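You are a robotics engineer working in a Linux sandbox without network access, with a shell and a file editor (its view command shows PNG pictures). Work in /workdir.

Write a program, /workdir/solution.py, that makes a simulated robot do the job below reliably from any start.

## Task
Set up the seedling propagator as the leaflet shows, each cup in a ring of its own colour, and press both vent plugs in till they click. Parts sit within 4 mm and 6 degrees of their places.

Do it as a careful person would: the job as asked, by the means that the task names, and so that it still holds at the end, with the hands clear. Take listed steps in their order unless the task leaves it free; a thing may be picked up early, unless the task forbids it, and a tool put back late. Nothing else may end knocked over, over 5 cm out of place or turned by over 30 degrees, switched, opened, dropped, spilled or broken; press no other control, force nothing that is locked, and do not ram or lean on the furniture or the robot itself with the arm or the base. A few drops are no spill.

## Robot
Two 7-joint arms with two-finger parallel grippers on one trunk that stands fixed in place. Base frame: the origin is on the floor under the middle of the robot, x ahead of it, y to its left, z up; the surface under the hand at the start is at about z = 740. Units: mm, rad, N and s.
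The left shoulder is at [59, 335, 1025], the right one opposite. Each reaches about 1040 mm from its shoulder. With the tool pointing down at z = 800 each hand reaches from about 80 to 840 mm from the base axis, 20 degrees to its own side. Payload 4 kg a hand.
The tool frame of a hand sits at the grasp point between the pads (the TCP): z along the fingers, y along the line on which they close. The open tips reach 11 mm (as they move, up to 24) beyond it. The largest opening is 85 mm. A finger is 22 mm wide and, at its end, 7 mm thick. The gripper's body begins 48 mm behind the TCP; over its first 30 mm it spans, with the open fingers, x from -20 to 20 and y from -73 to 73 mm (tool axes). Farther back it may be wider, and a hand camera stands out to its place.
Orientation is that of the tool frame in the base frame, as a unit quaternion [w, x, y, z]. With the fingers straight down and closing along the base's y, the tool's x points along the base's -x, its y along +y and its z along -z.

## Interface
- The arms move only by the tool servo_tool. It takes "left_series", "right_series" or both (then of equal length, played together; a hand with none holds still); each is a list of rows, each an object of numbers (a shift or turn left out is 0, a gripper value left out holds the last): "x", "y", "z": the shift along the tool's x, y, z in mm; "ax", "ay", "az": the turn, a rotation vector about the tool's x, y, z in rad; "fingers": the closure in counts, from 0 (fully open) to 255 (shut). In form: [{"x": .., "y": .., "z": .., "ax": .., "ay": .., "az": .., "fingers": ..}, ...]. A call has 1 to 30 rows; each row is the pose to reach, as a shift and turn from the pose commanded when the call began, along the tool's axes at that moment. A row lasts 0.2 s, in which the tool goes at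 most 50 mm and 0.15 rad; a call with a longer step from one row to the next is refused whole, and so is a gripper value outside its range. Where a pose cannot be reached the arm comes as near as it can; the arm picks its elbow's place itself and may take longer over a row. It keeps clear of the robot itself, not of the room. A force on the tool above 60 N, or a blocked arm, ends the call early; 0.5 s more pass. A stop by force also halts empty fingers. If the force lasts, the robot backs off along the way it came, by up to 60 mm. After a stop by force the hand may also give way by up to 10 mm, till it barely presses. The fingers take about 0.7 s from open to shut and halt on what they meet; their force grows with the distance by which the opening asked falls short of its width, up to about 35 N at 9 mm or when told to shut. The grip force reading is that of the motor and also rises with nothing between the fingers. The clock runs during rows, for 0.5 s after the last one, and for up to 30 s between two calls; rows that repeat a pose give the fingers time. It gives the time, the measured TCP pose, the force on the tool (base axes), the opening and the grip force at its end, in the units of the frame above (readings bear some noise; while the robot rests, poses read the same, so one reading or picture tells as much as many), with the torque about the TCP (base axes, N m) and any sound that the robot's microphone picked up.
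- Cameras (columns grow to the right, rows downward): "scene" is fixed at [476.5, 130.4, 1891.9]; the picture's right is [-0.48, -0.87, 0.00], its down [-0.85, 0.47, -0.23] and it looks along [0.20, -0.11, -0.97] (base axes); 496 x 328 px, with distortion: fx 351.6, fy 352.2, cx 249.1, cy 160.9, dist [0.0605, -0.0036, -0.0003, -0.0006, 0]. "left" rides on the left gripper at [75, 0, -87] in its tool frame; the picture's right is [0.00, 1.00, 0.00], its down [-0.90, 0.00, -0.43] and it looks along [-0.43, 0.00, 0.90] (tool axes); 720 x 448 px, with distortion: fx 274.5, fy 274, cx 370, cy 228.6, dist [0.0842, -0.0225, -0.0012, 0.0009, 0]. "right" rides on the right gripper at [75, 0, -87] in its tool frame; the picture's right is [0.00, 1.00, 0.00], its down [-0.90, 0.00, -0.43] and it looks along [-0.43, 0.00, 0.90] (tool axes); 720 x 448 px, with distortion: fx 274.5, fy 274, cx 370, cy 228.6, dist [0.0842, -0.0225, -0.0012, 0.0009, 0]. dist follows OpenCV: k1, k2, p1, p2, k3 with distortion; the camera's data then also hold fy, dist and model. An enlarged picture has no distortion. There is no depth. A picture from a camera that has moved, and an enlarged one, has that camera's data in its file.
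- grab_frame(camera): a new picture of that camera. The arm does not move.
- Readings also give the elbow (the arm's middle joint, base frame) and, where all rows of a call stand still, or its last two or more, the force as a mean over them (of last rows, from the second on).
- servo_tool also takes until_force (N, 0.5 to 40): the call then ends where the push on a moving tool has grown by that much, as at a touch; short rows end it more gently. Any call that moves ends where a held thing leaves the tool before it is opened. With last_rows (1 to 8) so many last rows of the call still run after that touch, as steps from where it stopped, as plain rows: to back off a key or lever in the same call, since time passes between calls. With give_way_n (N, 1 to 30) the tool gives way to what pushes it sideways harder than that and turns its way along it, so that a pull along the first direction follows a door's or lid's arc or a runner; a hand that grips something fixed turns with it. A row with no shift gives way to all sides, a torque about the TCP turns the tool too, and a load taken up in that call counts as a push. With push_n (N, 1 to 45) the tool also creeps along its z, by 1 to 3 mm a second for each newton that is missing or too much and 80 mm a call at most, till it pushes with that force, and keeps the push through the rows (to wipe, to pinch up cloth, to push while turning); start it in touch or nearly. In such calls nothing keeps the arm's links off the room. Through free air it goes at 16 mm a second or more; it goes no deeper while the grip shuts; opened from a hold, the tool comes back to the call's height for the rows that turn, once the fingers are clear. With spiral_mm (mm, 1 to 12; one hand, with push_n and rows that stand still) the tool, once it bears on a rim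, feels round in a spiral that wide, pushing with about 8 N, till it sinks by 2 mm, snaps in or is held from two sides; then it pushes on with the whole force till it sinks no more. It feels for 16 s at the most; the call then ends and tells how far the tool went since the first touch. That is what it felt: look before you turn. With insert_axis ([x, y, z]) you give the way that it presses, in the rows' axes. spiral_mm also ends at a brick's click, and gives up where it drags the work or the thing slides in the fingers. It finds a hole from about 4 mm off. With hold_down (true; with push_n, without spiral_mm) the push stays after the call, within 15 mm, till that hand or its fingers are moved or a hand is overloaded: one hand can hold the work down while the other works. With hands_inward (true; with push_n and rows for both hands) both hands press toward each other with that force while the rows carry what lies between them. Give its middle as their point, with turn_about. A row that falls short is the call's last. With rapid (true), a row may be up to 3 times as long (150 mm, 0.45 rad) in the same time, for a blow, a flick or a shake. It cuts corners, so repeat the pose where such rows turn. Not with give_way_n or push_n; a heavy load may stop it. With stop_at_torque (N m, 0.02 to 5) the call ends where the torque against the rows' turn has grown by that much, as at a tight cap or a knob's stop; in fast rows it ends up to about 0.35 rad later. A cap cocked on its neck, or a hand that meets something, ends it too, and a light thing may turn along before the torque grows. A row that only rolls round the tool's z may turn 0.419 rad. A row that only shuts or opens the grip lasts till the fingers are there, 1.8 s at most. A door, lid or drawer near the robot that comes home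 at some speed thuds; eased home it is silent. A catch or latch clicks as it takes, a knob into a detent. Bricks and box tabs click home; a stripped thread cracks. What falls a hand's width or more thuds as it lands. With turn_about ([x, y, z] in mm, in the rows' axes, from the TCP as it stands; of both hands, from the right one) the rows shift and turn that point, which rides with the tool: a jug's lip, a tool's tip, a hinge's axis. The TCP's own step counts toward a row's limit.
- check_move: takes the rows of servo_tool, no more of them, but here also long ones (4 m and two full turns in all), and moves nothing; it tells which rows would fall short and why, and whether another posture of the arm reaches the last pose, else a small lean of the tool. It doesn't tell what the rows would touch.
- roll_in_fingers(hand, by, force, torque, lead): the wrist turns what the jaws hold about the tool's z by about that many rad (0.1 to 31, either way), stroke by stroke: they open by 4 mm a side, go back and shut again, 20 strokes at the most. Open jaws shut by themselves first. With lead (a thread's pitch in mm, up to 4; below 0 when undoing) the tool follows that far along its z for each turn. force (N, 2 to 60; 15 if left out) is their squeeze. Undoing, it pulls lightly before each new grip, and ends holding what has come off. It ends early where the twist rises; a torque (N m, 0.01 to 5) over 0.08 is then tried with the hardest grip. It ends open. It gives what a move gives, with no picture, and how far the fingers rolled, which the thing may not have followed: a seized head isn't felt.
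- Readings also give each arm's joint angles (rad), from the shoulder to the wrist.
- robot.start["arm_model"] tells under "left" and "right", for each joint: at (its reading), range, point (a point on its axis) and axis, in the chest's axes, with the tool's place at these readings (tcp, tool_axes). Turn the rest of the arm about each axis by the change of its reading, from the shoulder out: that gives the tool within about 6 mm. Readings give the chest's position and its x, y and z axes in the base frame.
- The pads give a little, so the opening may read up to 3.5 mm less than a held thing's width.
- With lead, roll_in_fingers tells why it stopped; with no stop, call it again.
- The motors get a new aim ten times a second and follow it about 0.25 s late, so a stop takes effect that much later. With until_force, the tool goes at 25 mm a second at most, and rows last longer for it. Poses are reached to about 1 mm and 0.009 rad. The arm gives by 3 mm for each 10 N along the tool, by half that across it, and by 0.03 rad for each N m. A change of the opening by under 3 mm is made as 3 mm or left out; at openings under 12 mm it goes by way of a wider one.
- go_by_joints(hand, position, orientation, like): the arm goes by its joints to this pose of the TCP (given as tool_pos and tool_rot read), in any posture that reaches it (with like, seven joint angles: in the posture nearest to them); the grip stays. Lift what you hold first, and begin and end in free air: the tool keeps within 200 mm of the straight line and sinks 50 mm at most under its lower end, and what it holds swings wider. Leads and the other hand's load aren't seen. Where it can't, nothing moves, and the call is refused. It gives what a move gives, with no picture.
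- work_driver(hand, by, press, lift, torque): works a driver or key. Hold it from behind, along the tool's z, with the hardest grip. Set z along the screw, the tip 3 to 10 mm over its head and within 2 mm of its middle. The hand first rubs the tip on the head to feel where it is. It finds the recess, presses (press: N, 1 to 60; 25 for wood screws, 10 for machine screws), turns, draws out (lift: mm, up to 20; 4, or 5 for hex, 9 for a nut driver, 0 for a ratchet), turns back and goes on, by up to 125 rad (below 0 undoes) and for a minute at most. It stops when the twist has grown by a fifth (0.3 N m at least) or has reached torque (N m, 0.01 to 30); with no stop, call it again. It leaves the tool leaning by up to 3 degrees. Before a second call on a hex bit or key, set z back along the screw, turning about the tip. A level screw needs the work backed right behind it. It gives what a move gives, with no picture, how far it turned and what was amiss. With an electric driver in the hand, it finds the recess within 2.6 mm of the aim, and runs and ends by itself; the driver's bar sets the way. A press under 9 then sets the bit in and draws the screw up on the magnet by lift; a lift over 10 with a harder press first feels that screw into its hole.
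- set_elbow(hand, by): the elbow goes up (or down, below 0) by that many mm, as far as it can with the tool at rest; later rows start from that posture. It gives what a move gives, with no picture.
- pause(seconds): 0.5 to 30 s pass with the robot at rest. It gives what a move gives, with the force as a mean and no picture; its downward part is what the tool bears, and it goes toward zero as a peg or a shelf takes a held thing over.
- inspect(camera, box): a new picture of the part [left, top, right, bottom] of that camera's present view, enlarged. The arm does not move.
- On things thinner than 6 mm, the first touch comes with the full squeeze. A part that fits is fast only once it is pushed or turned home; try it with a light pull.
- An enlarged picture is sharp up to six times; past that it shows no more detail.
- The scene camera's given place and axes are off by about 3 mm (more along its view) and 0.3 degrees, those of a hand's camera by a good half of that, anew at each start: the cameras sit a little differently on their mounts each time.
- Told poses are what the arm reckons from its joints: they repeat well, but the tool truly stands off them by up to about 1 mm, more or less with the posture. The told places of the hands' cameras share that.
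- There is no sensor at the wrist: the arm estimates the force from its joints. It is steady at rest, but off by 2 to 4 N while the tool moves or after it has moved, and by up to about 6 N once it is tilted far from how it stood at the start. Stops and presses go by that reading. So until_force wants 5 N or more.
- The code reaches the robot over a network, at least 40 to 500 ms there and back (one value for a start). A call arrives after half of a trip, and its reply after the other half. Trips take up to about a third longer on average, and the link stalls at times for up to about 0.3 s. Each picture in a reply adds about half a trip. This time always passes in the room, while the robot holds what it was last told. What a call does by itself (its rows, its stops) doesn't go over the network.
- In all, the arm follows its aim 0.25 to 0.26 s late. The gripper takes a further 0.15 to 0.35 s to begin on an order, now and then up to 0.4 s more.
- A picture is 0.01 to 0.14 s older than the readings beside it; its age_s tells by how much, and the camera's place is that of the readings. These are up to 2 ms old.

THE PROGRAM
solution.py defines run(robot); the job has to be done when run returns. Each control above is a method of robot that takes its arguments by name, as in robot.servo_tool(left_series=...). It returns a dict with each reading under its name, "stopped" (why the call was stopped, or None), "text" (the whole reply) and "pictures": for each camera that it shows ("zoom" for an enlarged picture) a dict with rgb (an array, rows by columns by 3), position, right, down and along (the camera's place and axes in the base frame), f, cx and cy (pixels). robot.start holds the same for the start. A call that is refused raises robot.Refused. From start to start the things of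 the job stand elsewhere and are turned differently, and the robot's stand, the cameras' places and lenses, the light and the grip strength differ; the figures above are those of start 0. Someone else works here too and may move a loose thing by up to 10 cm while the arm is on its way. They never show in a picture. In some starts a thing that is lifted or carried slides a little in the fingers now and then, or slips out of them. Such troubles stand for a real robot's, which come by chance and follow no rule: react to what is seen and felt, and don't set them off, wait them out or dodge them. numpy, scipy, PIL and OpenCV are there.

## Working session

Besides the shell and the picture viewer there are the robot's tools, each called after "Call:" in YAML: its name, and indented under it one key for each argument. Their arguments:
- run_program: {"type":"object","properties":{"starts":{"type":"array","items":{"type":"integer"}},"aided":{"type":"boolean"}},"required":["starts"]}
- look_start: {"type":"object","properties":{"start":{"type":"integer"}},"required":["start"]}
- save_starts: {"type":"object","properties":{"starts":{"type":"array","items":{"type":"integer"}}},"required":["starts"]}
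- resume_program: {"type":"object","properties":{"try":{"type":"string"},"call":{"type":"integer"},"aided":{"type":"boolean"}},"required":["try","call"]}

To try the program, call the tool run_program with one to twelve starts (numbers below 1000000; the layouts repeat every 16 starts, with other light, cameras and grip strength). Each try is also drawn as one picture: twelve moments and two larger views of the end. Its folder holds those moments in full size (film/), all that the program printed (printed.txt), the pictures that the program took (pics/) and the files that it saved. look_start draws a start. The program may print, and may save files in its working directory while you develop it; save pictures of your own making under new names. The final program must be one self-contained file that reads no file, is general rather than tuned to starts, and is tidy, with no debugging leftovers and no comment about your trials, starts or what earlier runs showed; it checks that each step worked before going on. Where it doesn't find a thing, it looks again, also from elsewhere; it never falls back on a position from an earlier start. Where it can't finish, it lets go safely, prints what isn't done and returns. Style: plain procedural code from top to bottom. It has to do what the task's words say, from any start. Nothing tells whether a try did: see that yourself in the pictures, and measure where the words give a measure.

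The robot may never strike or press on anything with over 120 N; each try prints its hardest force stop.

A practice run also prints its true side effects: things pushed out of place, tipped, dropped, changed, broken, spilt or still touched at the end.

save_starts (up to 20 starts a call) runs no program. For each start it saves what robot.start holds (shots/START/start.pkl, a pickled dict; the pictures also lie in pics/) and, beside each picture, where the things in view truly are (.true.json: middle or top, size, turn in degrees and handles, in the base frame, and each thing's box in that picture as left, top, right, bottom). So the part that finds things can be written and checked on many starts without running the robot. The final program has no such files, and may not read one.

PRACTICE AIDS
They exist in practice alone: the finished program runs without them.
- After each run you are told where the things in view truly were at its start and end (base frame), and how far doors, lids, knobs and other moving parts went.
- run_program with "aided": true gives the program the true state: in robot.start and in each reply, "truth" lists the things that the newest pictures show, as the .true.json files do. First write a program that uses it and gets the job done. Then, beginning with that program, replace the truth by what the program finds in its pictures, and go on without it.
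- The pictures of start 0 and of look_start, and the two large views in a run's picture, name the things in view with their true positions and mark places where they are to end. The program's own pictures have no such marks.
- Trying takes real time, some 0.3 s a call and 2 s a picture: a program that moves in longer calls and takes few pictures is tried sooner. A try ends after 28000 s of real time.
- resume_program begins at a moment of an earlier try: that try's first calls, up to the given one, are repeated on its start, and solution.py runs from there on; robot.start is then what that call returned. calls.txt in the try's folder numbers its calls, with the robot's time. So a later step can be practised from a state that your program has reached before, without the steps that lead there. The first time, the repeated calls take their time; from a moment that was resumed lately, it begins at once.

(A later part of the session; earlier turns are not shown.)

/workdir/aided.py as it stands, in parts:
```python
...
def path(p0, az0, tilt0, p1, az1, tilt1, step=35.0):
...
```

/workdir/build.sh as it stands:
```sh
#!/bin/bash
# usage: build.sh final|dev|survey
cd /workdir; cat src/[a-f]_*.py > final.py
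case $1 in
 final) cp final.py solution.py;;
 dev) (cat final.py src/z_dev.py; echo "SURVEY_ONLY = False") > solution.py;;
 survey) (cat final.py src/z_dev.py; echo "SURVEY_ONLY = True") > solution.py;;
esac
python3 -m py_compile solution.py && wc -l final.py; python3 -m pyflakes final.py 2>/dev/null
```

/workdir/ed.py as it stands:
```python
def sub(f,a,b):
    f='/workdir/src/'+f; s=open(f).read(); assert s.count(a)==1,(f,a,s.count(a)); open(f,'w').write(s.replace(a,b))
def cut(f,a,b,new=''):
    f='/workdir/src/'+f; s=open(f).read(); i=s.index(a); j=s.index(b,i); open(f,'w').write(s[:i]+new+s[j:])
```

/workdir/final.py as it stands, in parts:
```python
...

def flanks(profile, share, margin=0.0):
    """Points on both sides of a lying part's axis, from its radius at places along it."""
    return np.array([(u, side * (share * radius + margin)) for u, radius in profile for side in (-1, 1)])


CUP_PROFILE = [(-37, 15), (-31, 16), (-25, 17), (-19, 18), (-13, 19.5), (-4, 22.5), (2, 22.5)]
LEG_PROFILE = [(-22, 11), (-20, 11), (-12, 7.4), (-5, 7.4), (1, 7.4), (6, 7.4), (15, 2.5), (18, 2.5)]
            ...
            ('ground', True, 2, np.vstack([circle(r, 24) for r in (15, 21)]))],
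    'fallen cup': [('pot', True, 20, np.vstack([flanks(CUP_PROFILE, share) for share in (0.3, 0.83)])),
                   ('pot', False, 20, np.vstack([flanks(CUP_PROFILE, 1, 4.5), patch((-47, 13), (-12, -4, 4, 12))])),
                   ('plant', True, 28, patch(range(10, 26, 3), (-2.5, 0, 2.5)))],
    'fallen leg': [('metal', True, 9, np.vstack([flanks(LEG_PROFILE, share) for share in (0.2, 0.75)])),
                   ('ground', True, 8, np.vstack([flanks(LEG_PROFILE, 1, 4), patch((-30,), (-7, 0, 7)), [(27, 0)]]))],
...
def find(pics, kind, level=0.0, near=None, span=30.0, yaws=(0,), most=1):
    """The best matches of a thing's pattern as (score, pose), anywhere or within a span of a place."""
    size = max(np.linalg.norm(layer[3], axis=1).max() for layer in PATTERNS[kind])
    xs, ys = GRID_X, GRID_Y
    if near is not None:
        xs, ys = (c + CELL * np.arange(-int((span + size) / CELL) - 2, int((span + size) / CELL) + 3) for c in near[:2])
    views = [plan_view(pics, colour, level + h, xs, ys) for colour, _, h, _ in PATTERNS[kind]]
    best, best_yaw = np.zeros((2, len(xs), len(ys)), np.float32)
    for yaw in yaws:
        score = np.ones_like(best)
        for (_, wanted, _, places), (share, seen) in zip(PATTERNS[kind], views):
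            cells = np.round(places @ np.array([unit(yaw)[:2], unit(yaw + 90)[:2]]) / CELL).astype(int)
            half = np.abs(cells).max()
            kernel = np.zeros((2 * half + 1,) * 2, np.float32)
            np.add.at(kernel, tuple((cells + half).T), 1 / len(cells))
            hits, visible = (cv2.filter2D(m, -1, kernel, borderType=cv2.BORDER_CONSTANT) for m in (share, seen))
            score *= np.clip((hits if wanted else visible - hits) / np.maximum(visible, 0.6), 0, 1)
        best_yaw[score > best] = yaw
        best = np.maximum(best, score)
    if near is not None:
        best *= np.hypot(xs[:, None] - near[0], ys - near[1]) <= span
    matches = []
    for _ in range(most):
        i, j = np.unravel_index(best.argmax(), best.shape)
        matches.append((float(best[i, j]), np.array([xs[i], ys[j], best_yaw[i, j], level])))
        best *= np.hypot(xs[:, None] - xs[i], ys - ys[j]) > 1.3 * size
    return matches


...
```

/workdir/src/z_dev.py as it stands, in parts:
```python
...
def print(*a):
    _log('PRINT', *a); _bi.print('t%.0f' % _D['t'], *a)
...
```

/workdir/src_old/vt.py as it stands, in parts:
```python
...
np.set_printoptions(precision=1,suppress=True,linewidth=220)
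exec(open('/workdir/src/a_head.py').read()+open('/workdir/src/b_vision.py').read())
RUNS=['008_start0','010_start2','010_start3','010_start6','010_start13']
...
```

```bash
cd /workdir; for f in runs/041*/log.txt; do echo -n "${f:5:12} "; grep -A14 "pic [0-9]* sight_base/look" $f | grep "fit leg" | awk '{printf "%s ",$3}'; grep -E "^  #[0-9]+ [0-9]+ (press|press/feel_down/feel_down/move) " $f | python3 -c "
import sys,re
out=[]
for l in sys.stdin:
    if 'feel_down' in l: out.append('| '+l.split()[3]+' x%d'%float(re.search(r'\[([-\d.]+)',l)[1])); continue
    F=re.search(r'F\[(.*?)\]',l)[1].split(', ')
    out.append(('B' if 'blocked' in l else '%d'%float(F[2]))+('*' if 'snap' in l else ''))
print(' '.join(out))"; done; grep -B14 -A3 "in the way at the deck" runs/041_start308/log.txt | cut -c1-230;  grep -B16 -A3 "stays on the rim" runs/041_start308/log.txt | cut -c1-200
```

```text
041_start306 0.62 0.59 0.55 0.56 | l x767 19 29 B* -1 | r x767 20 B* -2
041_start307 0.65 0.58 0.59 0.62 | l x766 19 29 B B* 0 | r x768 19 28* -1
041_start308 0.54 0.55 0.58 0.55 0.53 0.57 0.58 0.54 | l x817 18* 0 | r x819 20 28* 2
041_start309 0.58 0.58 0.61 0.57 | l x770 20 B B B* -2 | r x768 20 28 B B* 0
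041_start310 0.55 0.61 0.54 0.59 | r x767 20 28* 0 | r x766 20* -1
041_start311 0.57 0.58 0.60 0.55 | l x816 18* 0 | r x819 19* 0
041_start312 0.58 0.58 0.62 0.58 | l x768 19 B* -2 | r x769 20 28 B* -1
041_start313 0.61 0.59 0.57 0.54 | l x821 19 28* 2 | r x822 19 B* -2
    fit base 0.69 [ 823.6 -100.4  -89.7   -4.4] err [ 0.6 -1.4  0.3 -4.4] tilt 0
    fit base 0.69 [ 823.6 -100.4  -89.7   -4.4] err [ 0.6 -1.4  0.3 -4.4] tilt 0
    fit leg 0.54 [885.   -2.2 -89.7   4. ] err [-1.  -2.2  0.   0. ] tilt 0
    fit leg 0.55 [ 761.2 -198.8  -89.7    4. ] err [ 1.2 -0.8  0.   0. ] tilt 0
    fit leg 0.58 [760.6  -2.3 -89.7   4. ] err [ 0.6 -2.3  0.   0. ] tilt 0
    fit leg 0.55 [ 886.4 -197.7  -89.7    4. ] err [-0.6 -0.7  0.   0. ] tilt 0
  #157 275 examine/examine/travel/move r [771.2, -392.4, 897.0] F[1.3, -0.2, 0.9] w84.8 el[338, -399, 1333] q[-0.2, 0.8, -0.2, 1.5, 0.2, 0.3, -0.0]  
  #158 pic 23 examine/examine/look
    fit deck 0.75 [ 848.9 -394.8  -91.1   -2.2] err [-0.1 -0.8 -0.1 -2.2] tilt 0
    fit deck 0.75 [ 848.9 -394.8  -91.1   -2.2] err [-0.1 -0.8 -0.1 -2.2] tilt 0
    EXAMINED True deck None [ 848.9 -394.8  -91.1    0. ] 0.70
  #159 280 pick/move r [843.8, -394.7, 803.5] F[1.5, -0.7, -1.5] w70.1 el[412, -393, 1243] q[-0.2, 1.0, -0.1, 1.2, 0.2, 0.3, -0.0]  
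  #160 282 pick/feel_down/feel_down/move r [844.4, -395.2, 787.4] F[1.2, -0.6, 0.8] w70.1 el[419, -396, 1234] q[-0.2, 1.1, -0.1, 1.2, 0.2, 0.3, -0.0] stopped in row 4 (right hand): the force on the tool changed by as much as was a
    FELT10 short 16.3 miss [ 0.6 -0.5] 
PRINT Looking again, as something is in the way at the deck
  #161 282 withdraw/fingers r [843.9, -394.6, 787.2] F[1.7, -0.5, 1.3] w78.1 el[419, -396, 1234] q[-0.2, 1.1, -0.1, 1.2, 0.2, 0.3, -0.0]  
  #162 284 withdraw/move r [844.4, -394.9, 897.0] F[0.9, 0.3, 1.2] w78.1 el[384, -394, 1285] q[-0.2, 0.9, -0.2, 1.1, 0.1, 0.5, -0.0]  
  #163 287 get_ready/park/travel/move r [662.0, -391.6, 995.8] F[0.2, -1.1, 0.8] w84.8 el[264, -387, 1388] q[-0.2, 0.5, -0.2, 1.4, 0.1, 0.9, 0.0]  
    fit dome 0.57 [ 827.  -101.5  -89.9  104.9] err [ 1.  -2.5  0.1 -2.1] tilt 1
    fit dome 0.54 [ 827.4 -102.5  -89.7  103.5] err [ 1.4 -3.5  0.3 -3.5] tilt 1
    fit base 0.60 [824.6 -98.1 -90.    0.8] err [1.6 0.9 0.  0.8] tilt 0
    fit base 0.36 [ 822.3 -181.   -90.9    3.4] err [ -0.7 -82.   -0.9   3.4] tilt 0
  #332 617 lower/move l [813.3, -99.6, 976.9] F[2.4, -1.3, -2.5] w60.2 el[267, 5, 1194] q[1.0, 1.1, 1.0, 0.9, -0.4, 0.6, -0.6]  
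  #333 620 lower/feel_down/feel_down/move l [813.2, -98.0, 913.2] F[2.3, -0.8, -3.4] w60.2 el[267, -9, 1162] q[1.0, 1.2, 1.0, 0.9, -0.4, 0.5, -0.6]  
    FELT10 short 0.5 miss [-0.3  0.7] dome true off [1. 2.] yaw 0 z 44 tilt 0
  #334 621 seat_dome/touch_down/settle/move l [813.0, -98.9, 912.1] F[1.7, -1.4, -2.1] w60.2 el[267, -10, 1163] q[1.0, 1.2, 1.0, 0.9, -0.4, 0.5, -0.6]  
  #335 625 touch_down/feel_down/feel_down/move l [814.2, -99.3, 897.5] F[2.7, -0.7, 0.1] w60.2 el[266, -15, 1150] q[1.1, 1.3, 1.0, 0.9, -0.4, 0.4, -0.7] stopped in row 17 (left hand): the force on the
    FELT1 short 11.8 miss [ 0.7 -0.6] dome true off [3. 1.] yaw 0 z 27 tilt 1
  #336 626 lower/seat_dome/touch_down/move l [813.7, -98.7, 911.6] F[1.8, -0.7, -3.8] w60.2 el[265, -11, 1161] q[1.0, 1.2, 1.0, 0.9, -0.4, 0.5, -0.6]  
  #337 628 seat_dome/touch_down/settle/move l [811.7, -98.8, 913.7] F[3.0, 0.4, -4.4] w60.2 el[263, -11, 1161] q[1.1, 1.2, 1.0, 0.9, -0.4, 0.5, -0.6]  
  #338 628 seat_dome/touch_down/settle/move l [811.4, -97.8, 912.5] F[2.1, -1.2, -3.0] w60.2 el[264, -10, 1163] q[1.1, 1.2, 1.0, 1.0, -0.4, 0.5, -0.6]  
SLID clear dome 633.6 tool frame [-4.7 -0.6  2.3] world [-0.8  0.6 -5.1] tilt 0 at [823.0, -97.0, 824.0]
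  #339 634 touch_down/feel_down/feel_down/move l [812.7, -98.3, 892.7] F[2.8, 0.0, 0.5] w60.2 el[268, -13, 1152] q[1.0, 1.3, 1.0, 0.9, -0.4, 0.4, -0.6] stopped in row 22 (left hand): the force on the 
    FELT1 short 7.0 miss [ 1. -0.] dome true off [0. 2.] yaw 0 z 18 tilt 0
PRINT Looking again, as the dome stays on the rim
  #340 638 withdraw/travel/move l [793.2, 265.5, 908.1] F[2.5, -1.3, -3.6] w60.2 el[309, 85, 1259] q[0.8, 1.0, 0.9, 1.6, -0.4, 0.1, -0.5]  
  #341 641 withdraw/feel_down/feel_down/move l [793.6, 265.4, 874.2] F[2.6, -1.1, -2.3] w60.2 el[322, 80, 1238] q[0.8, 1.0, 0.8, 1.6, -0.4, -0.0, -0.5] stopped in row 4 (left hand): the force on the t
    FELT10 short 5.1 miss [ 0.4 -0.1] dome true off [-20. 368.] yaw 22 z 0 tilt 0
```

```bash
cd /workdir; for f in runs/0[2-4]*/log.txt; do awk -v f=${f:5:13} '/^PLAN/{k=$2" "$3} /^PRINT.*(left the tool|slipped out)/{print f, k}' $f; done | sed 's/\[.*//' | awk '{print $1,$2,$3}' | head -50; ls runs/0[2-4]*/log.txt | wc -l; grep -h "^PRINT calls" runs/0[2-4]*/log.txt | grep TILT | cut -c1-220 | head -20; grep -h -A12 "in the way at the deck" runs/041_start308/log.txt | head -0; grep STOCK runs/041_start308/log.txt | grep -o "deck \[[^]]*\]"
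```

```text
020_start55/l  
022_start66/l plug 
022_start76/l white cup
022_start79/l leg 
025_start111/ leg 
026_start140/ leg 
032_start127/ red cup
032_start127/ red cup
032_start127/ yellow cup
032_start230/ yellow cup
032_start231/ white cup
032_start262/ deck 
033_start230/ red cup
036_start152/ leg 
036_start156/ dome 
86
PRINT calls 196 elbow-wall 200 cpu 22 deck leg TILT 97 at [582.0, 170.0, 749.0] deck leg TILT 97 at [583.0, 453.0, 749.0] deck leg TILT 97 at [626.0, 366.0, 749.0] red seedling cup TILT 77 at [643.0, 31.0, 764.0] white s
PRINT calls 208 elbow-wall 68 cpu 21 deck leg TILT 97 at [558.0, -149.0, 749.0] deck leg TILT 97 at [674.0, 6.0, 749.0] deck leg TILT 97 at [651.0, 47.0, 749.0] red seedling cup TILT 77 at [737.0, -423.0, 764.0] white se
PRINT calls 181 elbow-wall 87 cpu 21 deck leg TILT 97 at [578.0, -20.0, 749.0] deck leg TILT 97 at [569.0, 414.0, 749.0] deck leg TILT 97 at [606.0, 302.0, 749.0] white seedling cup TILT 77 at [716.0, -227.0, 764.0] yell
PRINT calls 188 elbow-wall 160 cpu 21 deck leg TILT 97 at [689.0, 208.0, 749.0] deck leg TILT 97 at [596.0, -104.0, 749.0] deck leg TILT 97 at [572.0, 214.0, 749.0] white seedling cup TILT 77 at [688.0, -150.0, 764.0] ye
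PRINT calls 173 elbow-wall 100 cpu 21 deck leg TILT 97 at [656.0, 126.0, 749.0] deck leg TILT 97 at [660.0, 362.0, 749.0] deck leg TILT 97 at [455.0, -576.0, 9.0] red seedling cup TILT 71 at [832.0, -330.0, 767.0] white 
PRINT calls 191 elbow-wall 101 cpu 22 deck leg TILT 97 at [700.0, 275.0, 749.0] deck leg TILT 97 at [542.0, 498.0, 749.0] deck leg TILT 97 at [610.0, 259.0, 749.0] red seedling cup TILT 77 at [630.0, -174.0, 764.0] white
PRINT calls 502 elbow-wall 150 cpu 146 deck leg TILT 82 at [852.0, 52.0, 758.0] deck leg TILT 84 at [862.0, -122.0, 758.0] cup deck TILT 5 at [790.0, -36.0, 789.0] red seedling cup TILT 5 at [749.0, -103.0, 790.0] yellow
PRINT calls 282 elbow-wall 226 cpu 145 white seedling cup TILT 77 at [660.0, 11.0, 763.0]
PRINT calls 141 elbow-wall 273 lens {'l': 1.003, 'r': 0.987} cpu 49 deck leg TILT 21 at [712.0, -147.0, 769.0]
PRINT calls 451 elbow-wall 101 lens {'l': 1.002, 'r': 0.987} cpu 154 clear dome TILT 4 at [780.0, -27.0, 829.0]
PRINT calls 450 elbow-wall 97 lens {'l': 0.992, 'r': 0.998} cpu 165 deck leg TILT 87 at [820.0, -133.0, 759.0] deck leg TILT 76 at [702.0, -132.0, 760.0] deck leg TILT 88 at [823.0, 67.0, 759.0] deck leg TILT 98 at [711.
PRINT calls 500 elbow-wall 199 lens {'l': 1.009, 'r': 0.998} cpu 183 deck leg TILT 13 at [704.0, 60.0, 768.0] deck leg TILT 89 at [814.0, -140.0, 758.0] deck leg TILT 114 at [718.0, -146.0, 758.0] cup deck TILT 4 at [762
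PRINT calls 245 elbow-wall 148 lens {'l': 0.998, 'r': 0.997} cpu 143 deck leg TILT 97 at [865.0, -38.0, 753.0]
PRINT calls 881 elbow-wall 274 lens {'l': 0.995, 'r': 0.994} cpu 419 deck leg TILT 99 at [709.0, -191.0, 760.0] deck leg TILT 83 at [721.0, -3.0, 758.0] deck leg TILT 87 at [841.0, 11.0, 761.0]
deck [ 847.5 -392.5  -90.     0. ]
deck [ 852.5 -457.5  -93.     0. ]
deck [ 822.5 -100.   -90.    38. ]
```

```bash
cd /workdir; ./build.sh final; python3 - <<'EOF'
import ast,re,collections
src=open('solution.py').read(); t=ast.parse(src)
defs=[n.name for n in t.body if isinstance(n,(ast.FunctionDef,ast.ClassDef))]
for n in t.body:
    if isinstance(n,ast.Assign):
        for x in n.targets: defs+=[y.id for y in ast.walk(x) if isinstance(y,ast.Name)]
    if isinstance(n,(ast.Import,ast.ImportFrom)): defs+=[a.asname or a.name for a in n.names]
use=collections.Counter(n.id for n in ast.walk(t) if isinstance(n,ast.Name) and isinstance(n.ctx,ast.Load))
print('unused',[d for d in defs if not use[d]]); print('dups',[d for d,c in collections.Counter(defs).items() if c>1])
for f in t.body:
    if isinstance(f,ast.FunctionDef):
        st={n.id for n in ast.walk(f) if isinstance(n,ast.Name) and isinstance(n.ctx,ast.Store)}|{a.arg for a in f.args.args}
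        ld={n.id for n in ast.walk(f) if isinstance(n,ast.Name) and isinstance(n.ctx,ast.Load)}
        if st-ld-{'_'}: print(f.name,'unused locals',st-ld-{'_'})
        if st&set(defs): print(f.name,'shadows',st&set(defs))
print('longest',max(map(len,src.splitlines())), sum(len(l)>130 for l in src.splitlines()))
print(re.findall(r'open\(|pickle|truth|trial|\bstart \d|debug',src))
for k in ['robot','now','things','tint','lens','load','heard','wary','tried','empty','surveys','rings']: print(k,src.count("S['%s']"%k),end='; ')
for k in ['free','green','table','ground','paper','levelled','lit','metal','dark','pot','plant','orange']: print(k,src.count("'%s'"%k),end='; ')
EOF
grep -n "#" solution.py | cut -c1-170
```

```text
1298 final.py
unused ['run']
dups []
flanks shadows {'share'}
find shadows {'share'}
longest 135 6
[]
robot 7; now 10; things 8; tint 3; lens 3; load 15; heard 5; wary 2; tried 2; empty 2; surveys 3; rings 2; free 10; green 8; table 9; ground 2; paper 1; levelled 3; lit 2; metal 3; dark 2; pot 2; plant 3; orange 3; 25:# The leaflet's steps: for each part its carrier, its places on that, and its height above the base's underside.
28:# The heights at which a loose part may be inside the base: that of its place; a cup may also stand on the deck.
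34:# Things as upright blocks: middle (u, v), half sizes, rounding, top. The table's block is the wall at its right end.
57:# ---------------------------------------------------------------- geometry
169:# ---------------------------------------------------------------- seeing
190:# Edges for exact fits: place, outward normal, height of the wall's top and foot, colour step.
211:# Patterns for searching: colour class, whether it is wanted there, height, places.
427:# ---------------------------------------------------------------- what stands where
490:    # One picture hardly tells how high a part stands, so the height that it is known to have counts in its favour.
543:            # Its clear walls look much like metal.
582:# ---------------------------------------------------------------- moving
779:# ---------------------------------------------------------------- planning
781:# How parts are held: their width there, how high and how far behind their middle the fingertips' lower edge is, the
782:# openings before and in the grip, the hand's headings from the part's yaw (any, if none) and its tilts, the best first.
783:# A fallen part is stood up on its foot by a change of the hand's tilt, the lean.
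797:# Grips that serve to put a part down elsewhere, turned the way that its own grip needs.
933:# ---------------------------------------------------------------- the job
935:# Bringing a part in: how far above and short of its place it is looked at, from how high and in what steps the hand
936:# feels its way down, how much too high it is on a rim, and how far aside its seat is sought then.
1095:        # Open fingers hide the near legs.
1198:    # A push straight down would shove the base away from the shoulder, as the arm gives.
```

```bash
cd /workdir; python3 - <<'EOF'
import sys; sys.path.insert(0,'/workdir/src'); sys.path.insert(0,'/workdir')
from ed import *
sub('b_vision.py', "def flanks(profile, share, margin=0.0):", "def flanks(profile, scale, margin=0.0):")
sub('b_vision.py', "side * (share * radius + margin))", "side * (scale * radius + margin))")
sub('b_vision.py', "flanks(CUP_PROFILE, share) for share in", "flanks(CUP_PROFILE, scale) for scale in")
sub('b_vision.py', "flanks(LEG_PROFILE, share) for share in", "flanks(LEG_PROFILE, scale) for scale in")
sub('b_vision.py', "places), (share, seen) in zip", "places), (shown, seen) in zip")
sub('b_vision.py', "for m in (share, seen))", "for m in (shown, seen))")
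EOF
./build.sh final; cmp final.py solution.py && md5sum solution.py; cat > check_end.py <<'EOF'
"""Checks the printed end truth of a run (pasted on stdin)."""
import re,sys,numpy as np
for block in sys.stdin.read().split('\n\n'):
    m=re.search(r'at the end \(base frame, mm\): (.*)',block)
    if not m: continue
    T=[(n.strip(),np.array(eval(p)),float(y)) for n,p,y in re.findall(r'([a-z ]+) middle (\[.*?\]), turned ([-\d.]+)',m[1])]
    print(block[:12],len(T))
EOF
rm check_end.py; ls runs/037_start1000/ runs/037_start1000/film | head -30
```

```text
1298 final.py
8c76d815da6f9ef668252170d311e675  solution.py
runs/037_start1000/:
calls.txt
film
film.png
pics
printed.txt
solution.py

runs/037_start1000/film:
00_0s.png
01_29s.png
02_75s.png
03_99s.png
04_127s.png
05_164s.png
06_206s.png
07_280s.png
08_352s.png
09_436s.png
10_542s.png
11_640s.png
```

Call:
run_program:
  starts: [1006,1007,1008,1009,1010,1011,1012,1013,1014,1015]
  aided: false

```text
start 1006: the program ran to its end; ended at 685 s after 324 calls; force stops 0; side effects: none; picture: runs/042_start1006/film.png
truly, at the start (base frame, mm): deck leg middle [549.0, 257.0, 762.0], turned -37.0 degrees; deck leg middle [638.0, 16.0, 762.0], turned -167.0 degrees; deck leg middle [635.0, -148.0, 762.0], turned 80.0 degrees; deck leg middle [591.0, 186.0, 762.0], turned 180.0 degrees; cup deck middle [854.0, -460.0, 756.0], turned -125.0 degrees; red seedling cup middle [640.0, -503.0, 782.0], turned 137.0 degrees; white seedling cup middle [651.0, -317.0, 782.0], turned -178.0 degrees; yellow seedling cup middle [626.0, -231.0, 782.0], turned 114.0 degrees; yellow seedling cup middle [574.0, -313.0, 782.0], turned 11.0 degrees; white seedling cup middle [535.0, -498.0, 782.0], turned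 178.0 degrees; red seedling cup middle [555.0, -181.0, 782.0], turned 90.0 degrees; clear dome middle [786.0, 221.0, 805.0], turned 166.0 degrees; vent plug middle [534.0, 95.0, 749.0], turned 172.0 degrees; vent plug middle [646.0, -402.0, 749.0], turned -35.0 degrees
truly, at the end (base frame, mm): deck leg middle [709.0, 4.0, 766.0], turned -24.0 degrees; deck leg middle [710.0, -194.0, 766.0], turned 169.0 degrees; deck leg middle [835.0, -194.0, 766.0], turned 84.0 degrees; deck leg middle [835.0, 4.0, 766.0], turned -169.0 degrees; cup deck middle [773.0, -95.0, 794.0], turned -90.0 degrees; red seedling cup middle [731.0, -160.0, 791.0], turned -165.0 degrees; white seedling cup middle [814.0, -95.0, 791.0], turned 176.0 degrees; yellow seedling cup middle [730.0, -29.0, 791.0], turned 109.0 degrees; yellow seedling cup middle [815.0, -160.0, 791.0], turned 81.0 degrees; white seedling cup middle [731.0, -94.0, 791.0], turned -147.0 degrees; red seedling cup middle [815.0, -28.0, 791.0], turned 69.0 degrees; clear dome middle [772.0, -94.0, 823.0], turned 90.0 degrees; vent plug middle [771.0, -19.0, 874.0], turned 171.0 degrees; vent plug middle [772.0, -169.0, 874.0], turned -17.0 degrees
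The propagator is set up.

start 1007: the program ran to its end; ended at 652 s after 316 calls; force stops 0; side effects: none; picture: runs/042_start1007/film.png
truly, at the start (base frame, mm): deck leg middle [661.0, 330.0, 762.0], turned 168.0 degrees; deck leg middle [624.0, 85.0, 762.0], turned 66.0 degrees; deck leg middle [646.0, 137.0, 762.0], turned 72.0 degrees; deck leg middle [541.0, 123.0, 762.0], turned 127.0 degrees; cup deck middle [829.0, -325.0, 756.0], turned -88.0 degrees; red seedling cup middle [534.0, -345.0, 782.0], turned -56.0 degrees; white seedling cup middle [626.0, -491.0, 782.0], turned -141.0 degrees; yellow seedling cup middle [671.0, -410.0, 782.0], turned 50.0 degrees; yellow seedling cup middle [610.0, -39.0, 782.0], turned 56.0 degrees; white seedling cup middle [655.0, -245.0, 782.0], turned -103.0 degrees; red seedling cup middle [599.0, -150.0, 782.0], turned -117.0 degrees; clear dome middle [817.0, 305.0, 805.0], turned -90.0 degrees; vent plug middle [539.0, 255.0, 749.0], turned 79.0 degrees; vent plug middle [597.0, -216.0, 749.0], turned -2.0 degrees; propagator base middle [773.0, -45.0, 755.0], turned -90.0 degrees
truly, at the end (base frame, mm): deck leg middle [707.0, 52.0, 766.0], turned 177.0 degrees; deck leg middle [708.0, -146.0, 766.0], turned 27.0 degrees; deck leg middle [832.0, 53.0, 766.0], turned 52.0 degrees; deck leg middle [833.0, -145.0, 766.0], turned 144.0 degrees; cup deck middle [770.0, -46.0, 794.0], turned -90.0 degrees; red seedling cup middle [728.0, -112.0, 791.0], turned -10.0 degrees; white seedling cup middle [728.0, -46.0, 791.0], turned -104.0 degrees; yellow seedling cup middle [813.0, -112.0, 791.0], turned 130.0 degrees; yellow seedling cup middle [728.0, 20.0, 791.0], turned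 44.0 degrees; white seedling cup middle [813.0, -46.0, 791.0], turned -110.0 degrees; red seedling cup middle [811.0, 20.0, 791.0], turned -149.0 degrees; clear dome middle [771.0, -47.0, 823.0], turned -89.0 degrees; vent plug middle [770.0, 28.0, 874.0], turned 65.0 degrees; vent plug middle [771.0, -122.0, 874.0], turned 4.0 degrees
The propagator is set up.

start 1008: the program ran to its end; ended at 692 s after 341 calls; force stops 0; side effects: none; picture: runs/042_start1008/film.png
truly, at the start (base frame, mm): deck leg middle [535.0, -5.0, 762.0], turned -88.0 degrees; deck leg middle [555.0, 201.0, 762.0], turned -133.0 degrees; deck leg middle [564.0, 299.0, 762.0], turned -104.0 degrees; deck leg middle [572.0, 421.0, 762.0], turned -180.0 degrees; cup deck middle [803.0, -324.0, 756.0], turned -87.0 degrees; red seedling cup middle [597.0, -274.0, 782.0], turned -106.0 degrees; white seedling cup middle [605.0, -71.0, 782.0], turned -7.0 degrees; yellow seedling cup middle [654.0, -455.0, 782.0], turned -37.0 degrees; yellow seedling cup middle [616.0, 3.0, 782.0], turned 62.0 degrees; white seedling cup middle [608.0, -201.0, 782.0], turned 110.0 degrees; red seedling cup middle [647.0, -350.0, 782.0], turned 90.0 degrees; clear dome middle [763.0, 273.0, 805.0], turned -96.0 degrees; vent plug middle [541.0, -169.0, 749.0], turned 12.0 degrees; vent plug middle [570.0, 104.0, 749.0], turned 96.0 degrees; propagator base middle [773.0, -45.0, 755.0], turned -90.0 degrees
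truly, at the end (base frame, mm): deck leg middle [709.0, -144.0, 766.0], turned -126.0 degrees; deck leg middle [834.0, -144.0, 766.0], turned 140.0 degrees; deck leg middle [834.0, 54.0, 766.0], turned -118.0 degrees; deck leg middle [709.0, 54.0, 766.0], turned 179.0 degrees; cup deck middle [772.0, -44.0, 794.0], turned -90.0 degrees; red seedling cup middle [815.0, 22.0, 791.0], turned -84.0 degrees; white seedling cup middle [729.0, -44.0, 791.0], turned -9.0 degrees; yellow seedling cup middle [813.0, -110.0, 791.0], turned 33.0 degrees; yellow seedling cup middle [730.0, 22.0, 791.0], turned 48.0 degrees; white seedling cup middle [815.0, -43.0, 791.0], turned 127.0 degrees; red seedling cup middle [730.0, -110.0, 791.0], turned 139.0 degrees; clear dome middle [771.0, -46.0, 823.0], turned -90.0 degrees; vent plug middle [771.0, -121.0, 874.0], turned 10.0 degrees; vent plug middle [771.0, 29.0, 874.0], turned 97.0 degrees
Looking again, as the left hand did not get through: stopped in row 3 (left hand): the held thing left the tool; the commanded pose is now the measured one
The propagator is set up.

start 1009: the program ran to its end; ended at 963 s after 474 calls; force stops 0; side effects: none; picture: runs/042_start1009/film.png
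truly, at the start (base frame, mm): deck leg middle [621.0, 227.0, 762.0], turned -176.0 degrees; deck leg middle [640.0, 160.0, 762.0], turned -162.0 degrees; deck leg middle [622.0, 316.0, 762.0], turned -158.0 degrees; deck leg middle [546.0, 21.0, 762.0], turned 100.0 degrees; cup deck middle [879.0, -361.0, 756.0], turned 77.0 degrees; red seedling cup middle [688.0, -318.0, 782.0], turned -50.0 degrees; white seedling cup middle [586.0, -357.0, 782.0], turned -128.0 degrees; yellow seedling cup middle [568.0, -47.0, 782.0], turned 31.0 degrees; yellow seedling cup middle [581.0, -254.0, 782.0], turned 75.0 degrees; white seedling cup middle [559.0, -498.0, 782.0], turned 113.0 degrees; red seedling cup middle [678.0, -237.0, 782.0], turned 16.0 degrees; clear dome middle [798.0, 289.0, 805.0], turned -97.0 degrees; vent plug middle [598.0, 35.0, 749.0], turned 76.0 degrees; vent plug middle [589.0, -136.0, 749.0], turned 68.0 degrees; propagator base middle [773.0, -45.0, 755.0], turned -90.0 degrees
truly, at the end (base frame, mm): deck leg middle [835.0, 55.0, 766.0], turned -172.0 degrees; deck leg middle [709.0, 55.0, 766.0], turned -148.0 degrees; deck leg middle [709.0, -143.0, 766.0], turned 115.0 degrees; cup deck middle [772.0, -44.0, 794.0], turned 90.0 degrees; red seedling cup middle [730.0, -109.0, 791.0], turned -5.0 degrees; white seedling cup middle [815.0, -43.0, 791.0], turned -126.0 degrees; yellow seedling cup middle [730.0, 23.0, 791.0], turned -33.0 degrees; yellow seedling cup middle [814.0, -109.0, 791.0], turned 133.0 degrees; white seedling cup middle [731.0, -43.0, 791.0], turned 146.0 degrees; red seedling cup middle [814.0, 23.0, 791.0], turned 6.0 degrees; clear dome middle [771.0, -43.0, 823.0], turned -90.0 degrees; vent plug middle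 [771.0, 32.0, 874.0], turned 80.0 degrees; vent plug middle [771.0, -118.0, 874.0], turned 67.0 degrees
Looking again, as the deck is not between the fingers
Looking again, as the left hand did not get through: stopped in row 6 (left hand): the held thing left the tool; the commanded pose is now the measured one
Looking again, as the right hand did not get through: stopped in row 12 (right hand): the arm was blocked (upper arm on something outside); the commanded pose is now the measured one
Looking again, as the right hand did not get through: stopped in row 12 (right hand): the arm was blocked (upper arm on something outside); the commanded pose is now the measured one
Looking again, as the right hand did not get through: stopped in row 13 (right hand): the arm was blocked (upper arm on something outside); the commanded pose is now the measured one
The propagator is set up.

start 1010: the program ran to its end; ended at 721 s after 364 calls; force stops 0; side effects: none; picture: runs/042_start1010/film.png
truly, at the start (base frame, mm): deck leg middle [642.0, 162.0, 762.0], turned 152.0 degrees; deck leg middle [596.0, 456.0, 762.0], turned 114.0 degrees; deck leg middle [624.0, 279.0, 762.0], turned 155.0 degrees; deck leg middle [595.0, 112.0, 762.0], turned -45.0 degrees; cup deck middle [913.0, -286.0, 756.0], turned -113.0 degrees; red seedling cup middle [713.0, -363.0, 782.0], turned -168.0 degrees; white seedling cup middle [630.0, -413.0, 782.0], turned -12.0 degrees; yellow seedling cup middle [563.0, -160.0, 782.0], turned 131.0 degrees; yellow seedling cup middle [581.0, -272.0, 782.0], turned -172.0 degrees; white seedling cup middle [630.0, -41.0, 782.0], turned -164.0 degrees; red seedling cup middle [722.0, -203.0, 782.0], turned 122.0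 degrees; clear dome middle [764.0, 322.0, 805.0], turned -91.0 degrees; vent plug middle [538.0, 236.0, 749.0], turned 80.0 degrees; vent plug middle [569.0, -21.0, 749.0], turned 16.0 degrees; propagator base middle [773.0, 5.0, 755.0], turned -90.0 degrees
truly, at the end (base frame, mm): deck leg middle [709.0, -95.0, 766.0], turned 155.0 degrees; deck leg middle [708.0, 103.0, 766.0], turned 114.0 degrees; deck leg middle [834.0, 103.0, 766.0], turned 159.0 degrees; deck leg middle [835.0, -95.0, 766.0], turned -72.0 degrees; cup deck middle [772.0, 4.0, 794.0], turned -90.0 degrees; red seedling cup middle [730.0, -63.0, 791.0], turned -117.0 degrees; white seedling cup middle [814.0, 5.0, 791.0], turned -4.0 degrees; yellow seedling cup middle [730.0, 70.0, 791.0], turned 122.0 degrees; yellow seedling cup middle [815.0, -62.0, 791.0], turned -109.0 degrees; white seedling cup middle [730.0, 5.0, 791.0], turned -164.0 degrees; red seedling cup middle [814.0, 70.0, 791.0], turned 90.0 degrees; clear dome middle [772.0, 3.0, 823.0], turned -90.0 degrees; vent plug middle [772.0, 78.0, 874.0], turned 72.0 degrees; vent plug middle [772.0, -72.0, 874.0], turned 7.0 degrees
Looking again, as the dome stays on the rim
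The propagator is set up.

start 1011: the program ran to its end; ended at 673 s after 315 calls; force stops 0; side effects: none; picture: runs/042_start1011/film.png
truly, at the start (base frame, mm): deck leg middle [634.0, 153.0, 762.0], turned -123.0 degrees; deck leg middle [602.0, 363.0, 762.0], turned 19.0 degrees; deck leg middle [647.0, 340.0, 762.0], turned 30.0 degrees; deck leg middle [503.0, 172.0, 762.0], turned -98.0 degrees; cup deck middle [871.0, -390.0, 756.0], turned 46.0 degrees; red seedling cup middle [572.0, -3.0, 782.0], turned -105.0 degrees; white seedling cup middle [563.0, -257.0, 782.0], turned 75.0 degrees; yellow seedling cup middle [619.0, -374.0, 782.0], turned -63.0 degrees; yellow seedling cup middle [736.0, -201.0, 782.0], turned 159.0 degrees; white seedling cup middle [633.0, -82.0, 782.0], turned 90.0 degrees; red seedling cup middle [652.0, -193.0, 782.0], turned -27.0 degrees; clear dome middle [790.0, 328.0, 805.0], turned -87.0 degrees; vent plug middle [565.0, 122.0, 749.0], turned -17.0 degrees; vent plug middle [576.0, -125.0, 749.0], turned -119.0 degrees; propagator base middle [773.0, 5.0, 755.0], turned -90.0 degrees
truly, at the end (base frame, mm): deck leg middle [709.0, -95.0, 766.0], turned 176.0 degrees; deck leg middle [710.0, 104.0, 766.0], turned 29.0 degrees; deck leg middle [836.0, 104.0, 766.0], turned 35.0 degrees; deck leg middle [835.0, -94.0, 766.0], turned -67.0 degrees; cup deck middle [773.0, 4.0, 794.0], turned 90.0 degrees; red seedling cup middle [816.0, 70.0, 791.0], turned -143.0 degrees; white seedling cup middle [731.0, 6.0, 791.0], turned 92.0 degrees; yellow seedling cup middle [814.0, -62.0, 791.0], turned 10.0 degrees; yellow seedling cup middle [732.0, 71.0, 791.0], turned 135.0 degrees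; white seedling cup middle [815.0, 4.0, 791.0], turned 71.0 degrees; red seedling cup middle [729.0, -61.0, 791.0], turned 16.0 degrees; clear dome middle [773.0, 4.0, 823.0], turned -90.0 degrees; vent plug middle [773.0, 79.0, 874.0], turned -11.0 degrees; vent plug middle [774.0, -71.0, 874.0], turned -121.0 degrees
The propagator is set up.

start 1012: the program ran to its end; ended at 655 s after 301 calls; force stops 0; side effects: none; picture: runs/042_start1012/film.png
truly, at the start (base frame, mm): deck leg middle [573.0, -174.0, 762.0], turned 50.0 degrees; deck leg middle [727.0, 70.0, 762.0], turned -167.0 degrees; deck leg middle [664.0, -51.0, 762.0], turned -14.0 degrees; deck leg middle [607.0, 45.0, 762.0], turned -58.0 degrees; cup deck middle [849.0, -394.0, 756.0], turned 89.0 degrees; red seedling cup middle [683.0, -503.0, 782.0], turned -66.0 degrees; white seedling cup middle [706.0, -412.0, 782.0], turned -111.0 degrees; yellow seedling cup middle [647.0, -129.0, 782.0], turned 114.0 degrees; yellow seedling cup middle [671.0, -207.0, 782.0], turned -68.0 degrees; white seedling cup middle [670.0, -321.0, 782.0], turned 88.0 degrees; red seedling cup middle [609.0, -399.0, 782.0], turned 11.0 degrees; clear dome middle [804.0, 270.0, 805.0], turned -68.0 degrees; vent plug middle [611.0, -269.0, 749.0], turned -26.0 degrees; vent plug middle [628.0, 184.0, 749.0], turned -158.0 degrees; propagator base middle [823.0, -95.0, 755.0], turned -90.0 degrees
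truly, at the end (base frame, mm): deck leg middle [759.0, 3.0, 766.0], turned -162.0 degrees; deck leg middle [759.0, -195.0, 766.0], turned -19.0 degrees; deck leg middle [885.0, 3.0, 766.0], turned -40.0 degrees; cup deck middle [822.0, -95.0, 794.0], turned 90.0 degrees; red seedling cup middle [780.0, -160.0, 791.0], turned -10.0 degrees; white seedling cup middle [779.0, -95.0, 791.0], turned -88.0 degrees; yellow seedling cup middle [781.0, -29.0, 791.0], turned 104.0 degrees; yellow seedling cup middle [864.0, -161.0, 791.0], turned -48.0 degrees; white seedling cup middle [865.0, -96.0, 791.0], turned 73.0 degrees; red seedling cup middle [864.0, -30.0, 791.0], turned 6.0 degrees; clear dome middle [823.0, -96.0, 823.0], turned -90.0 degrees; vent plug middle [822.0, -171.0, 874.0], turned -21.0 degrees; vent plug middle [823.0, -21.0, 874.0], turned -167.0 degrees
The propagator is set up.

start 1013: the program ran to its end; ended at 724 s after 307 calls; force stops 0; side effects: none; picture: runs/042_start1013/film.png
truly, at the start (base frame, mm): deck leg middle [573.0, 32.0, 762.0], turned -1.0 degrees; deck leg middle [604.0, 313.0, 762.0], turned -76.0 degrees; deck leg middle [687.0, 441.0, 762.0], turned 138.0 degrees; deck leg middle [628.0, 239.0, 762.0], turned -123.0 degrees; cup deck middle [812.0, -338.0, 756.0], turned -86.0 degrees; red seedling cup middle [652.0, -226.0, 782.0], turned -88.0 degrees; white seedling cup middle [669.0, -303.0, 782.0], turned -144.0 degrees; yellow seedling cup middle [538.0, -261.0, 782.0], turned -127.0 degrees; yellow seedling cup middle [601.0, -458.0, 782.0], turned 156.0 degrees; white seedling cup middle [529.0, -362.0, 782.0], turned 27.0 degrees; red seedling cup middle [606.0, -83.0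, 782.0], turned -125.0 degrees; clear dome middle [939.0, 301.0, 805.0], turned -172.0 degrees; vent plug middle [577.0, -181.0, 749.0], turned 75.0 degrees; vent plug middle [712.0, 142.0, 749.0], turned 143.0 degrees; propagator base middle [773.0, -45.0, 755.0], turned -90.0 degrees
truly, at the end (base frame, mm): deck leg middle [837.0, -144.0, 766.0], turned -22.0 degrees; deck leg middle [836.0, 55.0, 766.0], turned -62.0 degrees; deck leg middle [710.0, 54.0, 766.0], turned 137.0 degrees; deck leg middle [711.0, -144.0, 766.0], turned -129.0 degrees; cup deck middle [773.0, -45.0, 794.0], turned -90.0 degrees; red seedling cup middle [731.0, -111.0, 791.0], turned -49.0 degrees; white seedling cup middle [816.0, -44.0, 791.0], turned -177.0 degrees; yellow seedling cup middle [733.0, 22.0, 791.0], turned -122.0 degrees; yellow seedling cup middle [816.0, -111.0, 791.0], turned -126.0 degrees; white seedling cup middle [732.0, -44.0, 791.0], turned 52.0 degrees; red seedling cup middle [816.0, 22.0, 791.0], turned -161.0 degrees; clear dome middle [775.0, -44.0, 823.0], turned 90.0 degrees; vent plug middle [775.0, -119.0, 874.0], turned 75.0 degrees; vent plug middle [774.0, 31.0, 874.0], turned 147.0 degrees
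The propagator is set up.

start 1014: the program ran to its end; ended at 609 s after 312 calls; force stops 0; side effects: none; picture: runs/042_start1014/film.png
truly, at the start (base frame, mm): deck leg middle [715.0, 264.0, 762.0], turned -85.0 degrees; deck leg middle [685.0, 101.0, 762.0], turned -65.0 degrees; deck leg middle [731.0, 87.0, 762.0], turned -111.0 degrees; deck leg middle [537.0, 213.0, 762.0], turned 68.0 degrees; cup deck middle [917.0, -500.0, 756.0], turned -85.0 degrees; red seedling cup middle [717.0, -332.0, 782.0], turned 148.0 degrees; white seedling cup middle [592.0, -333.0, 782.0], turned 178.0 degrees; yellow seedling cup middle [676.0, -635.0, 782.0], turned -151.0 degrees; yellow seedling cup middle [607.0, -431.0, 782.0], turned 65.0 degrees; white seedling cup middle [604.0, -118.0, 782.0], turned 15.0 degrees; red seedling cup middle [723.0, -440.0, 782.0], turned -106.0 degrees; clear dome middle [908.0, 230.0, 805.0], turned -178.0 degrees; vent plug middle [636.0, -51.0, 749.0], turned 117.0 degrees; vent plug middle [647.0, -213.0, 749.0], turned -108.0 degrees; propagator base middle [773.0, -145.0, 755.0], turned -90.0 degrees
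truly, at the end (base frame, mm): deck leg middle [709.0, -46.0, 766.0], turned -67.0 degrees; deck leg middle [709.0, -244.0, 766.0], turned -100.0 degrees; deck leg middle [834.0, -46.0, 766.0], turned 72.0 degrees; cup deck middle [771.0, -144.0, 794.0], turned -90.0 degrees; red seedling cup middle [814.0, -77.0, 791.0], turned 135.0 degrees; white seedling cup middle [814.0, -144.0, 791.0], turned -179.0 degrees; yellow seedling cup middle [813.0, -210.0, 791.0], turned -58.0 degrees; yellow seedling cup middle [729.0, -78.0, 791.0], turned 33.0 degrees; white seedling cup middle [730.0, -145.0, 791.0], turned 9.0 degrees; red seedling cup middle [730.0, -210.0, 791.0], turned -48.0 degrees; clear dome middle [773.0, -143.0, 823.0], turned 90.0 degrees; vent plug middle [772.0, -68.0, 874.0], turned 103.0 degrees; vent plug middle [773.0, -218.0, 874.0], turned -100.0 degrees
The propagator is set up.

start 1015: the program ran to its end; ended at 1085 s after 405 calls; force stops 0; side effects: none; picture: runs/042_start1015/film.png
truly, at the start (base frame, mm): deck leg middle [655.0, 290.0, 762.0], turned 28.0 degrees; deck leg middle [592.0, -39.0, 762.0], turned -129.0 degrees; deck leg middle [677.0, -2.0, 762.0], turned -81.0 degrees; deck leg middle [569.0, 153.0, 762.0], turned -140.0 degrees; cup deck middle [908.0, -483.0, 756.0], turned -163.0 degrees; red seedling cup middle [634.0, -153.0, 782.0], turned 150.0 degrees; white seedling cup middle [669.0, -251.0, 782.0], turned 43.0 degrees; yellow seedling cup middle [597.0, -476.0, 782.0], turned 117.0 degrees; yellow seedling cup middle [767.0, -292.0, 782.0], turned -1.0 degrees; white seedling cup middle [621.0, -353.0, 782.0], turned -61.0 degrees; red seedling cup middle [701.0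, -388.0, 782.0], turned -132.0 degrees; clear dome middle [867.0, 274.0, 805.0], turned 15.0 degrees; vent plug middle [706.0, 74.0, 749.0], turned 66.0 degrees; vent plug middle [699.0, 122.0, 749.0], turned -1.0 degrees
truly, at the end (base frame, mm): deck leg middle [758.0, 3.0, 766.0], turned 38.0 degrees; deck leg middle [885.0, -195.0, 766.0], turned -147.0 degrees; deck leg middle [845.0, -205.0, 753.0], turned 26.0 degrees; deck leg middle [883.0, 3.0, 766.0], turned -140.0 degrees; cup deck middle [908.0, -483.0, 756.0], turned -163.0 degrees; red seedling cup middle [634.0, -153.0, 782.0], turned 150.0 degrees; white seedling cup middle [669.0, -251.0, 782.0], turned 43.0 degrees; yellow seedling cup middle [597.0, -476.0, 782.0], turned 117.0 degrees; yellow seedling cup middle [767.0, -292.0, 782.0], turned -1.0 degrees; white seedling cup middle [621.0, -353.0, 782.0], turned -61.0 degrees; red seedling cup middle [701.0, -388.0, 782.0], turned -132.0 degrees; clear dome middle [867.0, 274.0, 805.0], turned 15.0 degrees; vent plug middle [706.0, 74.0, 749.0], turned 66.0 degrees; vent plug middle [699.0, 122.0, 749.0], turned -1.0 degrees
Looking again, as the right hand did not get through: it fell short
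Looking again, as the right hand did not get through: it fell short
Looking again, as the leg does not sit in its place
Looking again, as no leg was found within reach
Looking again, as no leg was found within reach
Looking again, as no leg was found within reach
Looking again, as no leg was found within reach
Looking again, as no leg was found within reach
Looking again, as no leg was found within reach
Looking again, as no leg was found within reach
Looking again, as no leg was found within reach
Looking again, as no leg was found within reach
Looking again, as no leg was found within reach
Looking again, as no leg was found within reach
Looking again, as no leg was found within reach
Looking again, as no leg was found within reach
Looking again, as no leg was found within reach
Looking again, as no leg was found within reach
Not done: 1 leg(s) not fitted, 1 deck(s) not fitted, 6 cup(s) not fitted, 1 dome(s) not fitted, 2 plug(s) not fitted
```

```bash
cd /workdir; cp solution.py solution_fallback_042.py; ./build.sh dev
```

```text
1298 final.py
```

Call:
run_program:
  starts: [1009,1015]
  aided: true

```text
start 1009: the program ran to its end; ended at 714 s after 376 calls; force stops 0; side effects: none; picture: runs/043_start1009/film.png
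truly, at the start (base frame, mm): deck leg middle [621.0, 227.0, 762.0], turned -176.0 degrees; deck leg middle [640.0, 160.0, 762.0], turned -162.0 degrees; deck leg middle [622.0, 316.0, 762.0], turned -158.0 degrees; deck leg middle [546.0, 21.0, 762.0], turned 100.0 degrees; cup deck middle [879.0, -361.0, 756.0], turned 77.0 degrees; red seedling cup middle [688.0, -318.0, 782.0], turned -50.0 degrees; white seedling cup middle [586.0, -357.0, 782.0], turned -128.0 degrees; yellow seedling cup middle [568.0, -47.0, 782.0], turned 31.0 degrees; yellow seedling cup middle [581.0, -254.0, 782.0], turned 75.0 degrees; white seedling cup middle [559.0, -498.0, 782.0], turned 113.0 degrees; red seedling cup middle [678.0, -237.0, 782.0], turned 16.0 degrees; clear dome middle [798.0, 289.0, 805.0], turned -97.0 degrees; vent plug middle [598.0, 35.0, 749.0], turned 76.0 degrees; vent plug middle [589.0, -136.0, 749.0], turned 68.0 degrees; propagator base middle [773.0, -45.0, 755.0], turned -90.0 degrees
truly, at the end (base frame, mm): deck leg middle [835.0, 55.0, 766.0], turned -171.0 degrees; deck leg middle [709.0, 55.0, 766.0], turned -148.0 degrees; deck leg middle [709.0, -143.0, 766.0], turned 116.0 degrees; cup deck middle [772.0, -44.0, 794.0], turned 90.0 degrees; red seedling cup middle [731.0, -110.0, 791.0], turned 100.0 degrees; white seedling cup middle [815.0, -43.0, 791.0], turned -126.0 degrees; yellow seedling cup middle [730.0, 22.0, 791.0], turned 22.0 degrees; yellow seedling cup middle [814.0, -109.0, 791.0], turned 134.0 degrees; white seedling cup middle [730.0, -44.0, 791.0], turned 146.0 degrees; red seedling cup middle [815.0, 22.0, 791.0], turned 6.0 degrees; clear dome middle [772.0, -44.0, 823.0], turned -90.0 degrees; vent plug middle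 [772.0, 31.0, 874.0], turned 80.0 degrees; vent plug middle [773.0, -119.0, 874.0], turned 66.0 degrees
t442 Looking again, as the right hand did not get through: stopped in row 4 (right hand): the held thing left the tool; the commanded pose is now the measured one
t714 The propagator is set up.
t714 calls 376 elbow-wall 134 lens {'l': 0.999, 'r': 0.997} cpu 109

start 1015: the program ran to its end; ended at 1162 s after 393 calls; force stops 0; side effects: none; picture: runs/043_start1015/film.png
truly, at the start (base frame, mm): deck leg middle [655.0, 290.0, 762.0], turned 28.0 degrees; deck leg middle [592.0, -39.0, 762.0], turned -129.0 degrees; deck leg middle [677.0, -2.0, 762.0], turned -81.0 degrees; deck leg middle [569.0, 153.0, 762.0], turned -140.0 degrees; cup deck middle [908.0, -483.0, 756.0], turned -163.0 degrees; red seedling cup middle [634.0, -153.0, 782.0], turned 150.0 degrees; white seedling cup middle [669.0, -251.0, 782.0], turned 43.0 degrees; yellow seedling cup middle [597.0, -476.0, 782.0], turned 117.0 degrees; yellow seedling cup middle [767.0, -292.0, 782.0], turned -1.0 degrees; white seedling cup middle [621.0, -353.0, 782.0], turned -61.0 degrees; red seedling cup middle [701.0, -388.0, 782.0], turned -132.0 degrees; clear dome middle [867.0, 274.0, 805.0], turned 15.0 degrees; vent plug middle [706.0, 74.0, 749.0], turned 66.0 degrees; vent plug middle [699.0, 122.0, 749.0], turned -1.0 degrees
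truly, at the end (base frame, mm): deck leg middle [763.0, -1.0, 766.0], turned 39.0 degrees; deck leg middle [679.0, 74.0, 749.0], turned 79.0 degrees; deck leg middle [900.0, -206.0, 761.0], turned -128.0 degrees; deck leg middle [889.0, 0.0, 766.0], turned -140.0 degrees; cup deck middle [908.0, -483.0, 756.0], turned -163.0 degrees; red seedling cup middle [634.0, -153.0, 782.0], turned 150.0 degrees; white seedling cup middle [669.0, -251.0, 782.0], turned 43.0 degrees; yellow seedling cup middle [597.0, -476.0, 782.0], turned 117.0 degrees; yellow seedling cup middle [767.0, -292.0, 782.0], turned -1.0 degrees; white seedling cup middle [621.0, -353.0, 782.0], turned -61.0 degrees; red seedling cup middle [701.0, -388.0, 782.0], turned -132.0 degrees; clear dome middle [867.0, 274.0, 805.0], turned 15.0 degrees; vent plug middle [706.0, 74.0, 749.0], turned 66.0 degrees; vent plug middle [699.0, 122.0, 749.0], turned -1.0 degrees
t104 Looking again, as the right hand did not get through: it fell short
t105 Setting the part down where it is: the right hand did not get through: it fell short
t221 Looking again, as something is in the way of the leg
t290 Looking again, as the fallen leg is not where it was
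t351 Looking again, as the right hand did not get through: stopped in row 9 (right hand): the held thing left the tool; the commanded pose is now the measured one
t419 Looking again, as the fallen leg was not gripped
t496 Looking again, as the fallen leg was not gripped
t562 Looking again, as the fallen leg was not gripped
t636 Looking again, as the fallen leg was not gripped
t703 Looking again, as the fallen leg was not gripped
t780 Looking again, as the fallen leg was not gripped
t848 Looking again, as the fallen leg was not gripped
t927 Looking again, as the fallen leg was not gripped
t1003 Looking again, as the leg was not gripped
t1109 Looking again, as the fallen leg was not gripped
t1162 Not done: 2 leg(s) not fitted, 1 deck(s) not fitted, 6 cup(s) not fitted, 1 dome(s) not fitted, 2 plug(s) not fitted
t1162 calls 393 elbow-wall 354 lens {'l': 1.014, 'r': 0.998} cpu 442 deck leg TILT 97 at [679.0, 74.0, 749.0] deck leg TILT 72 at [900.0, -206.0, 761.0]
```

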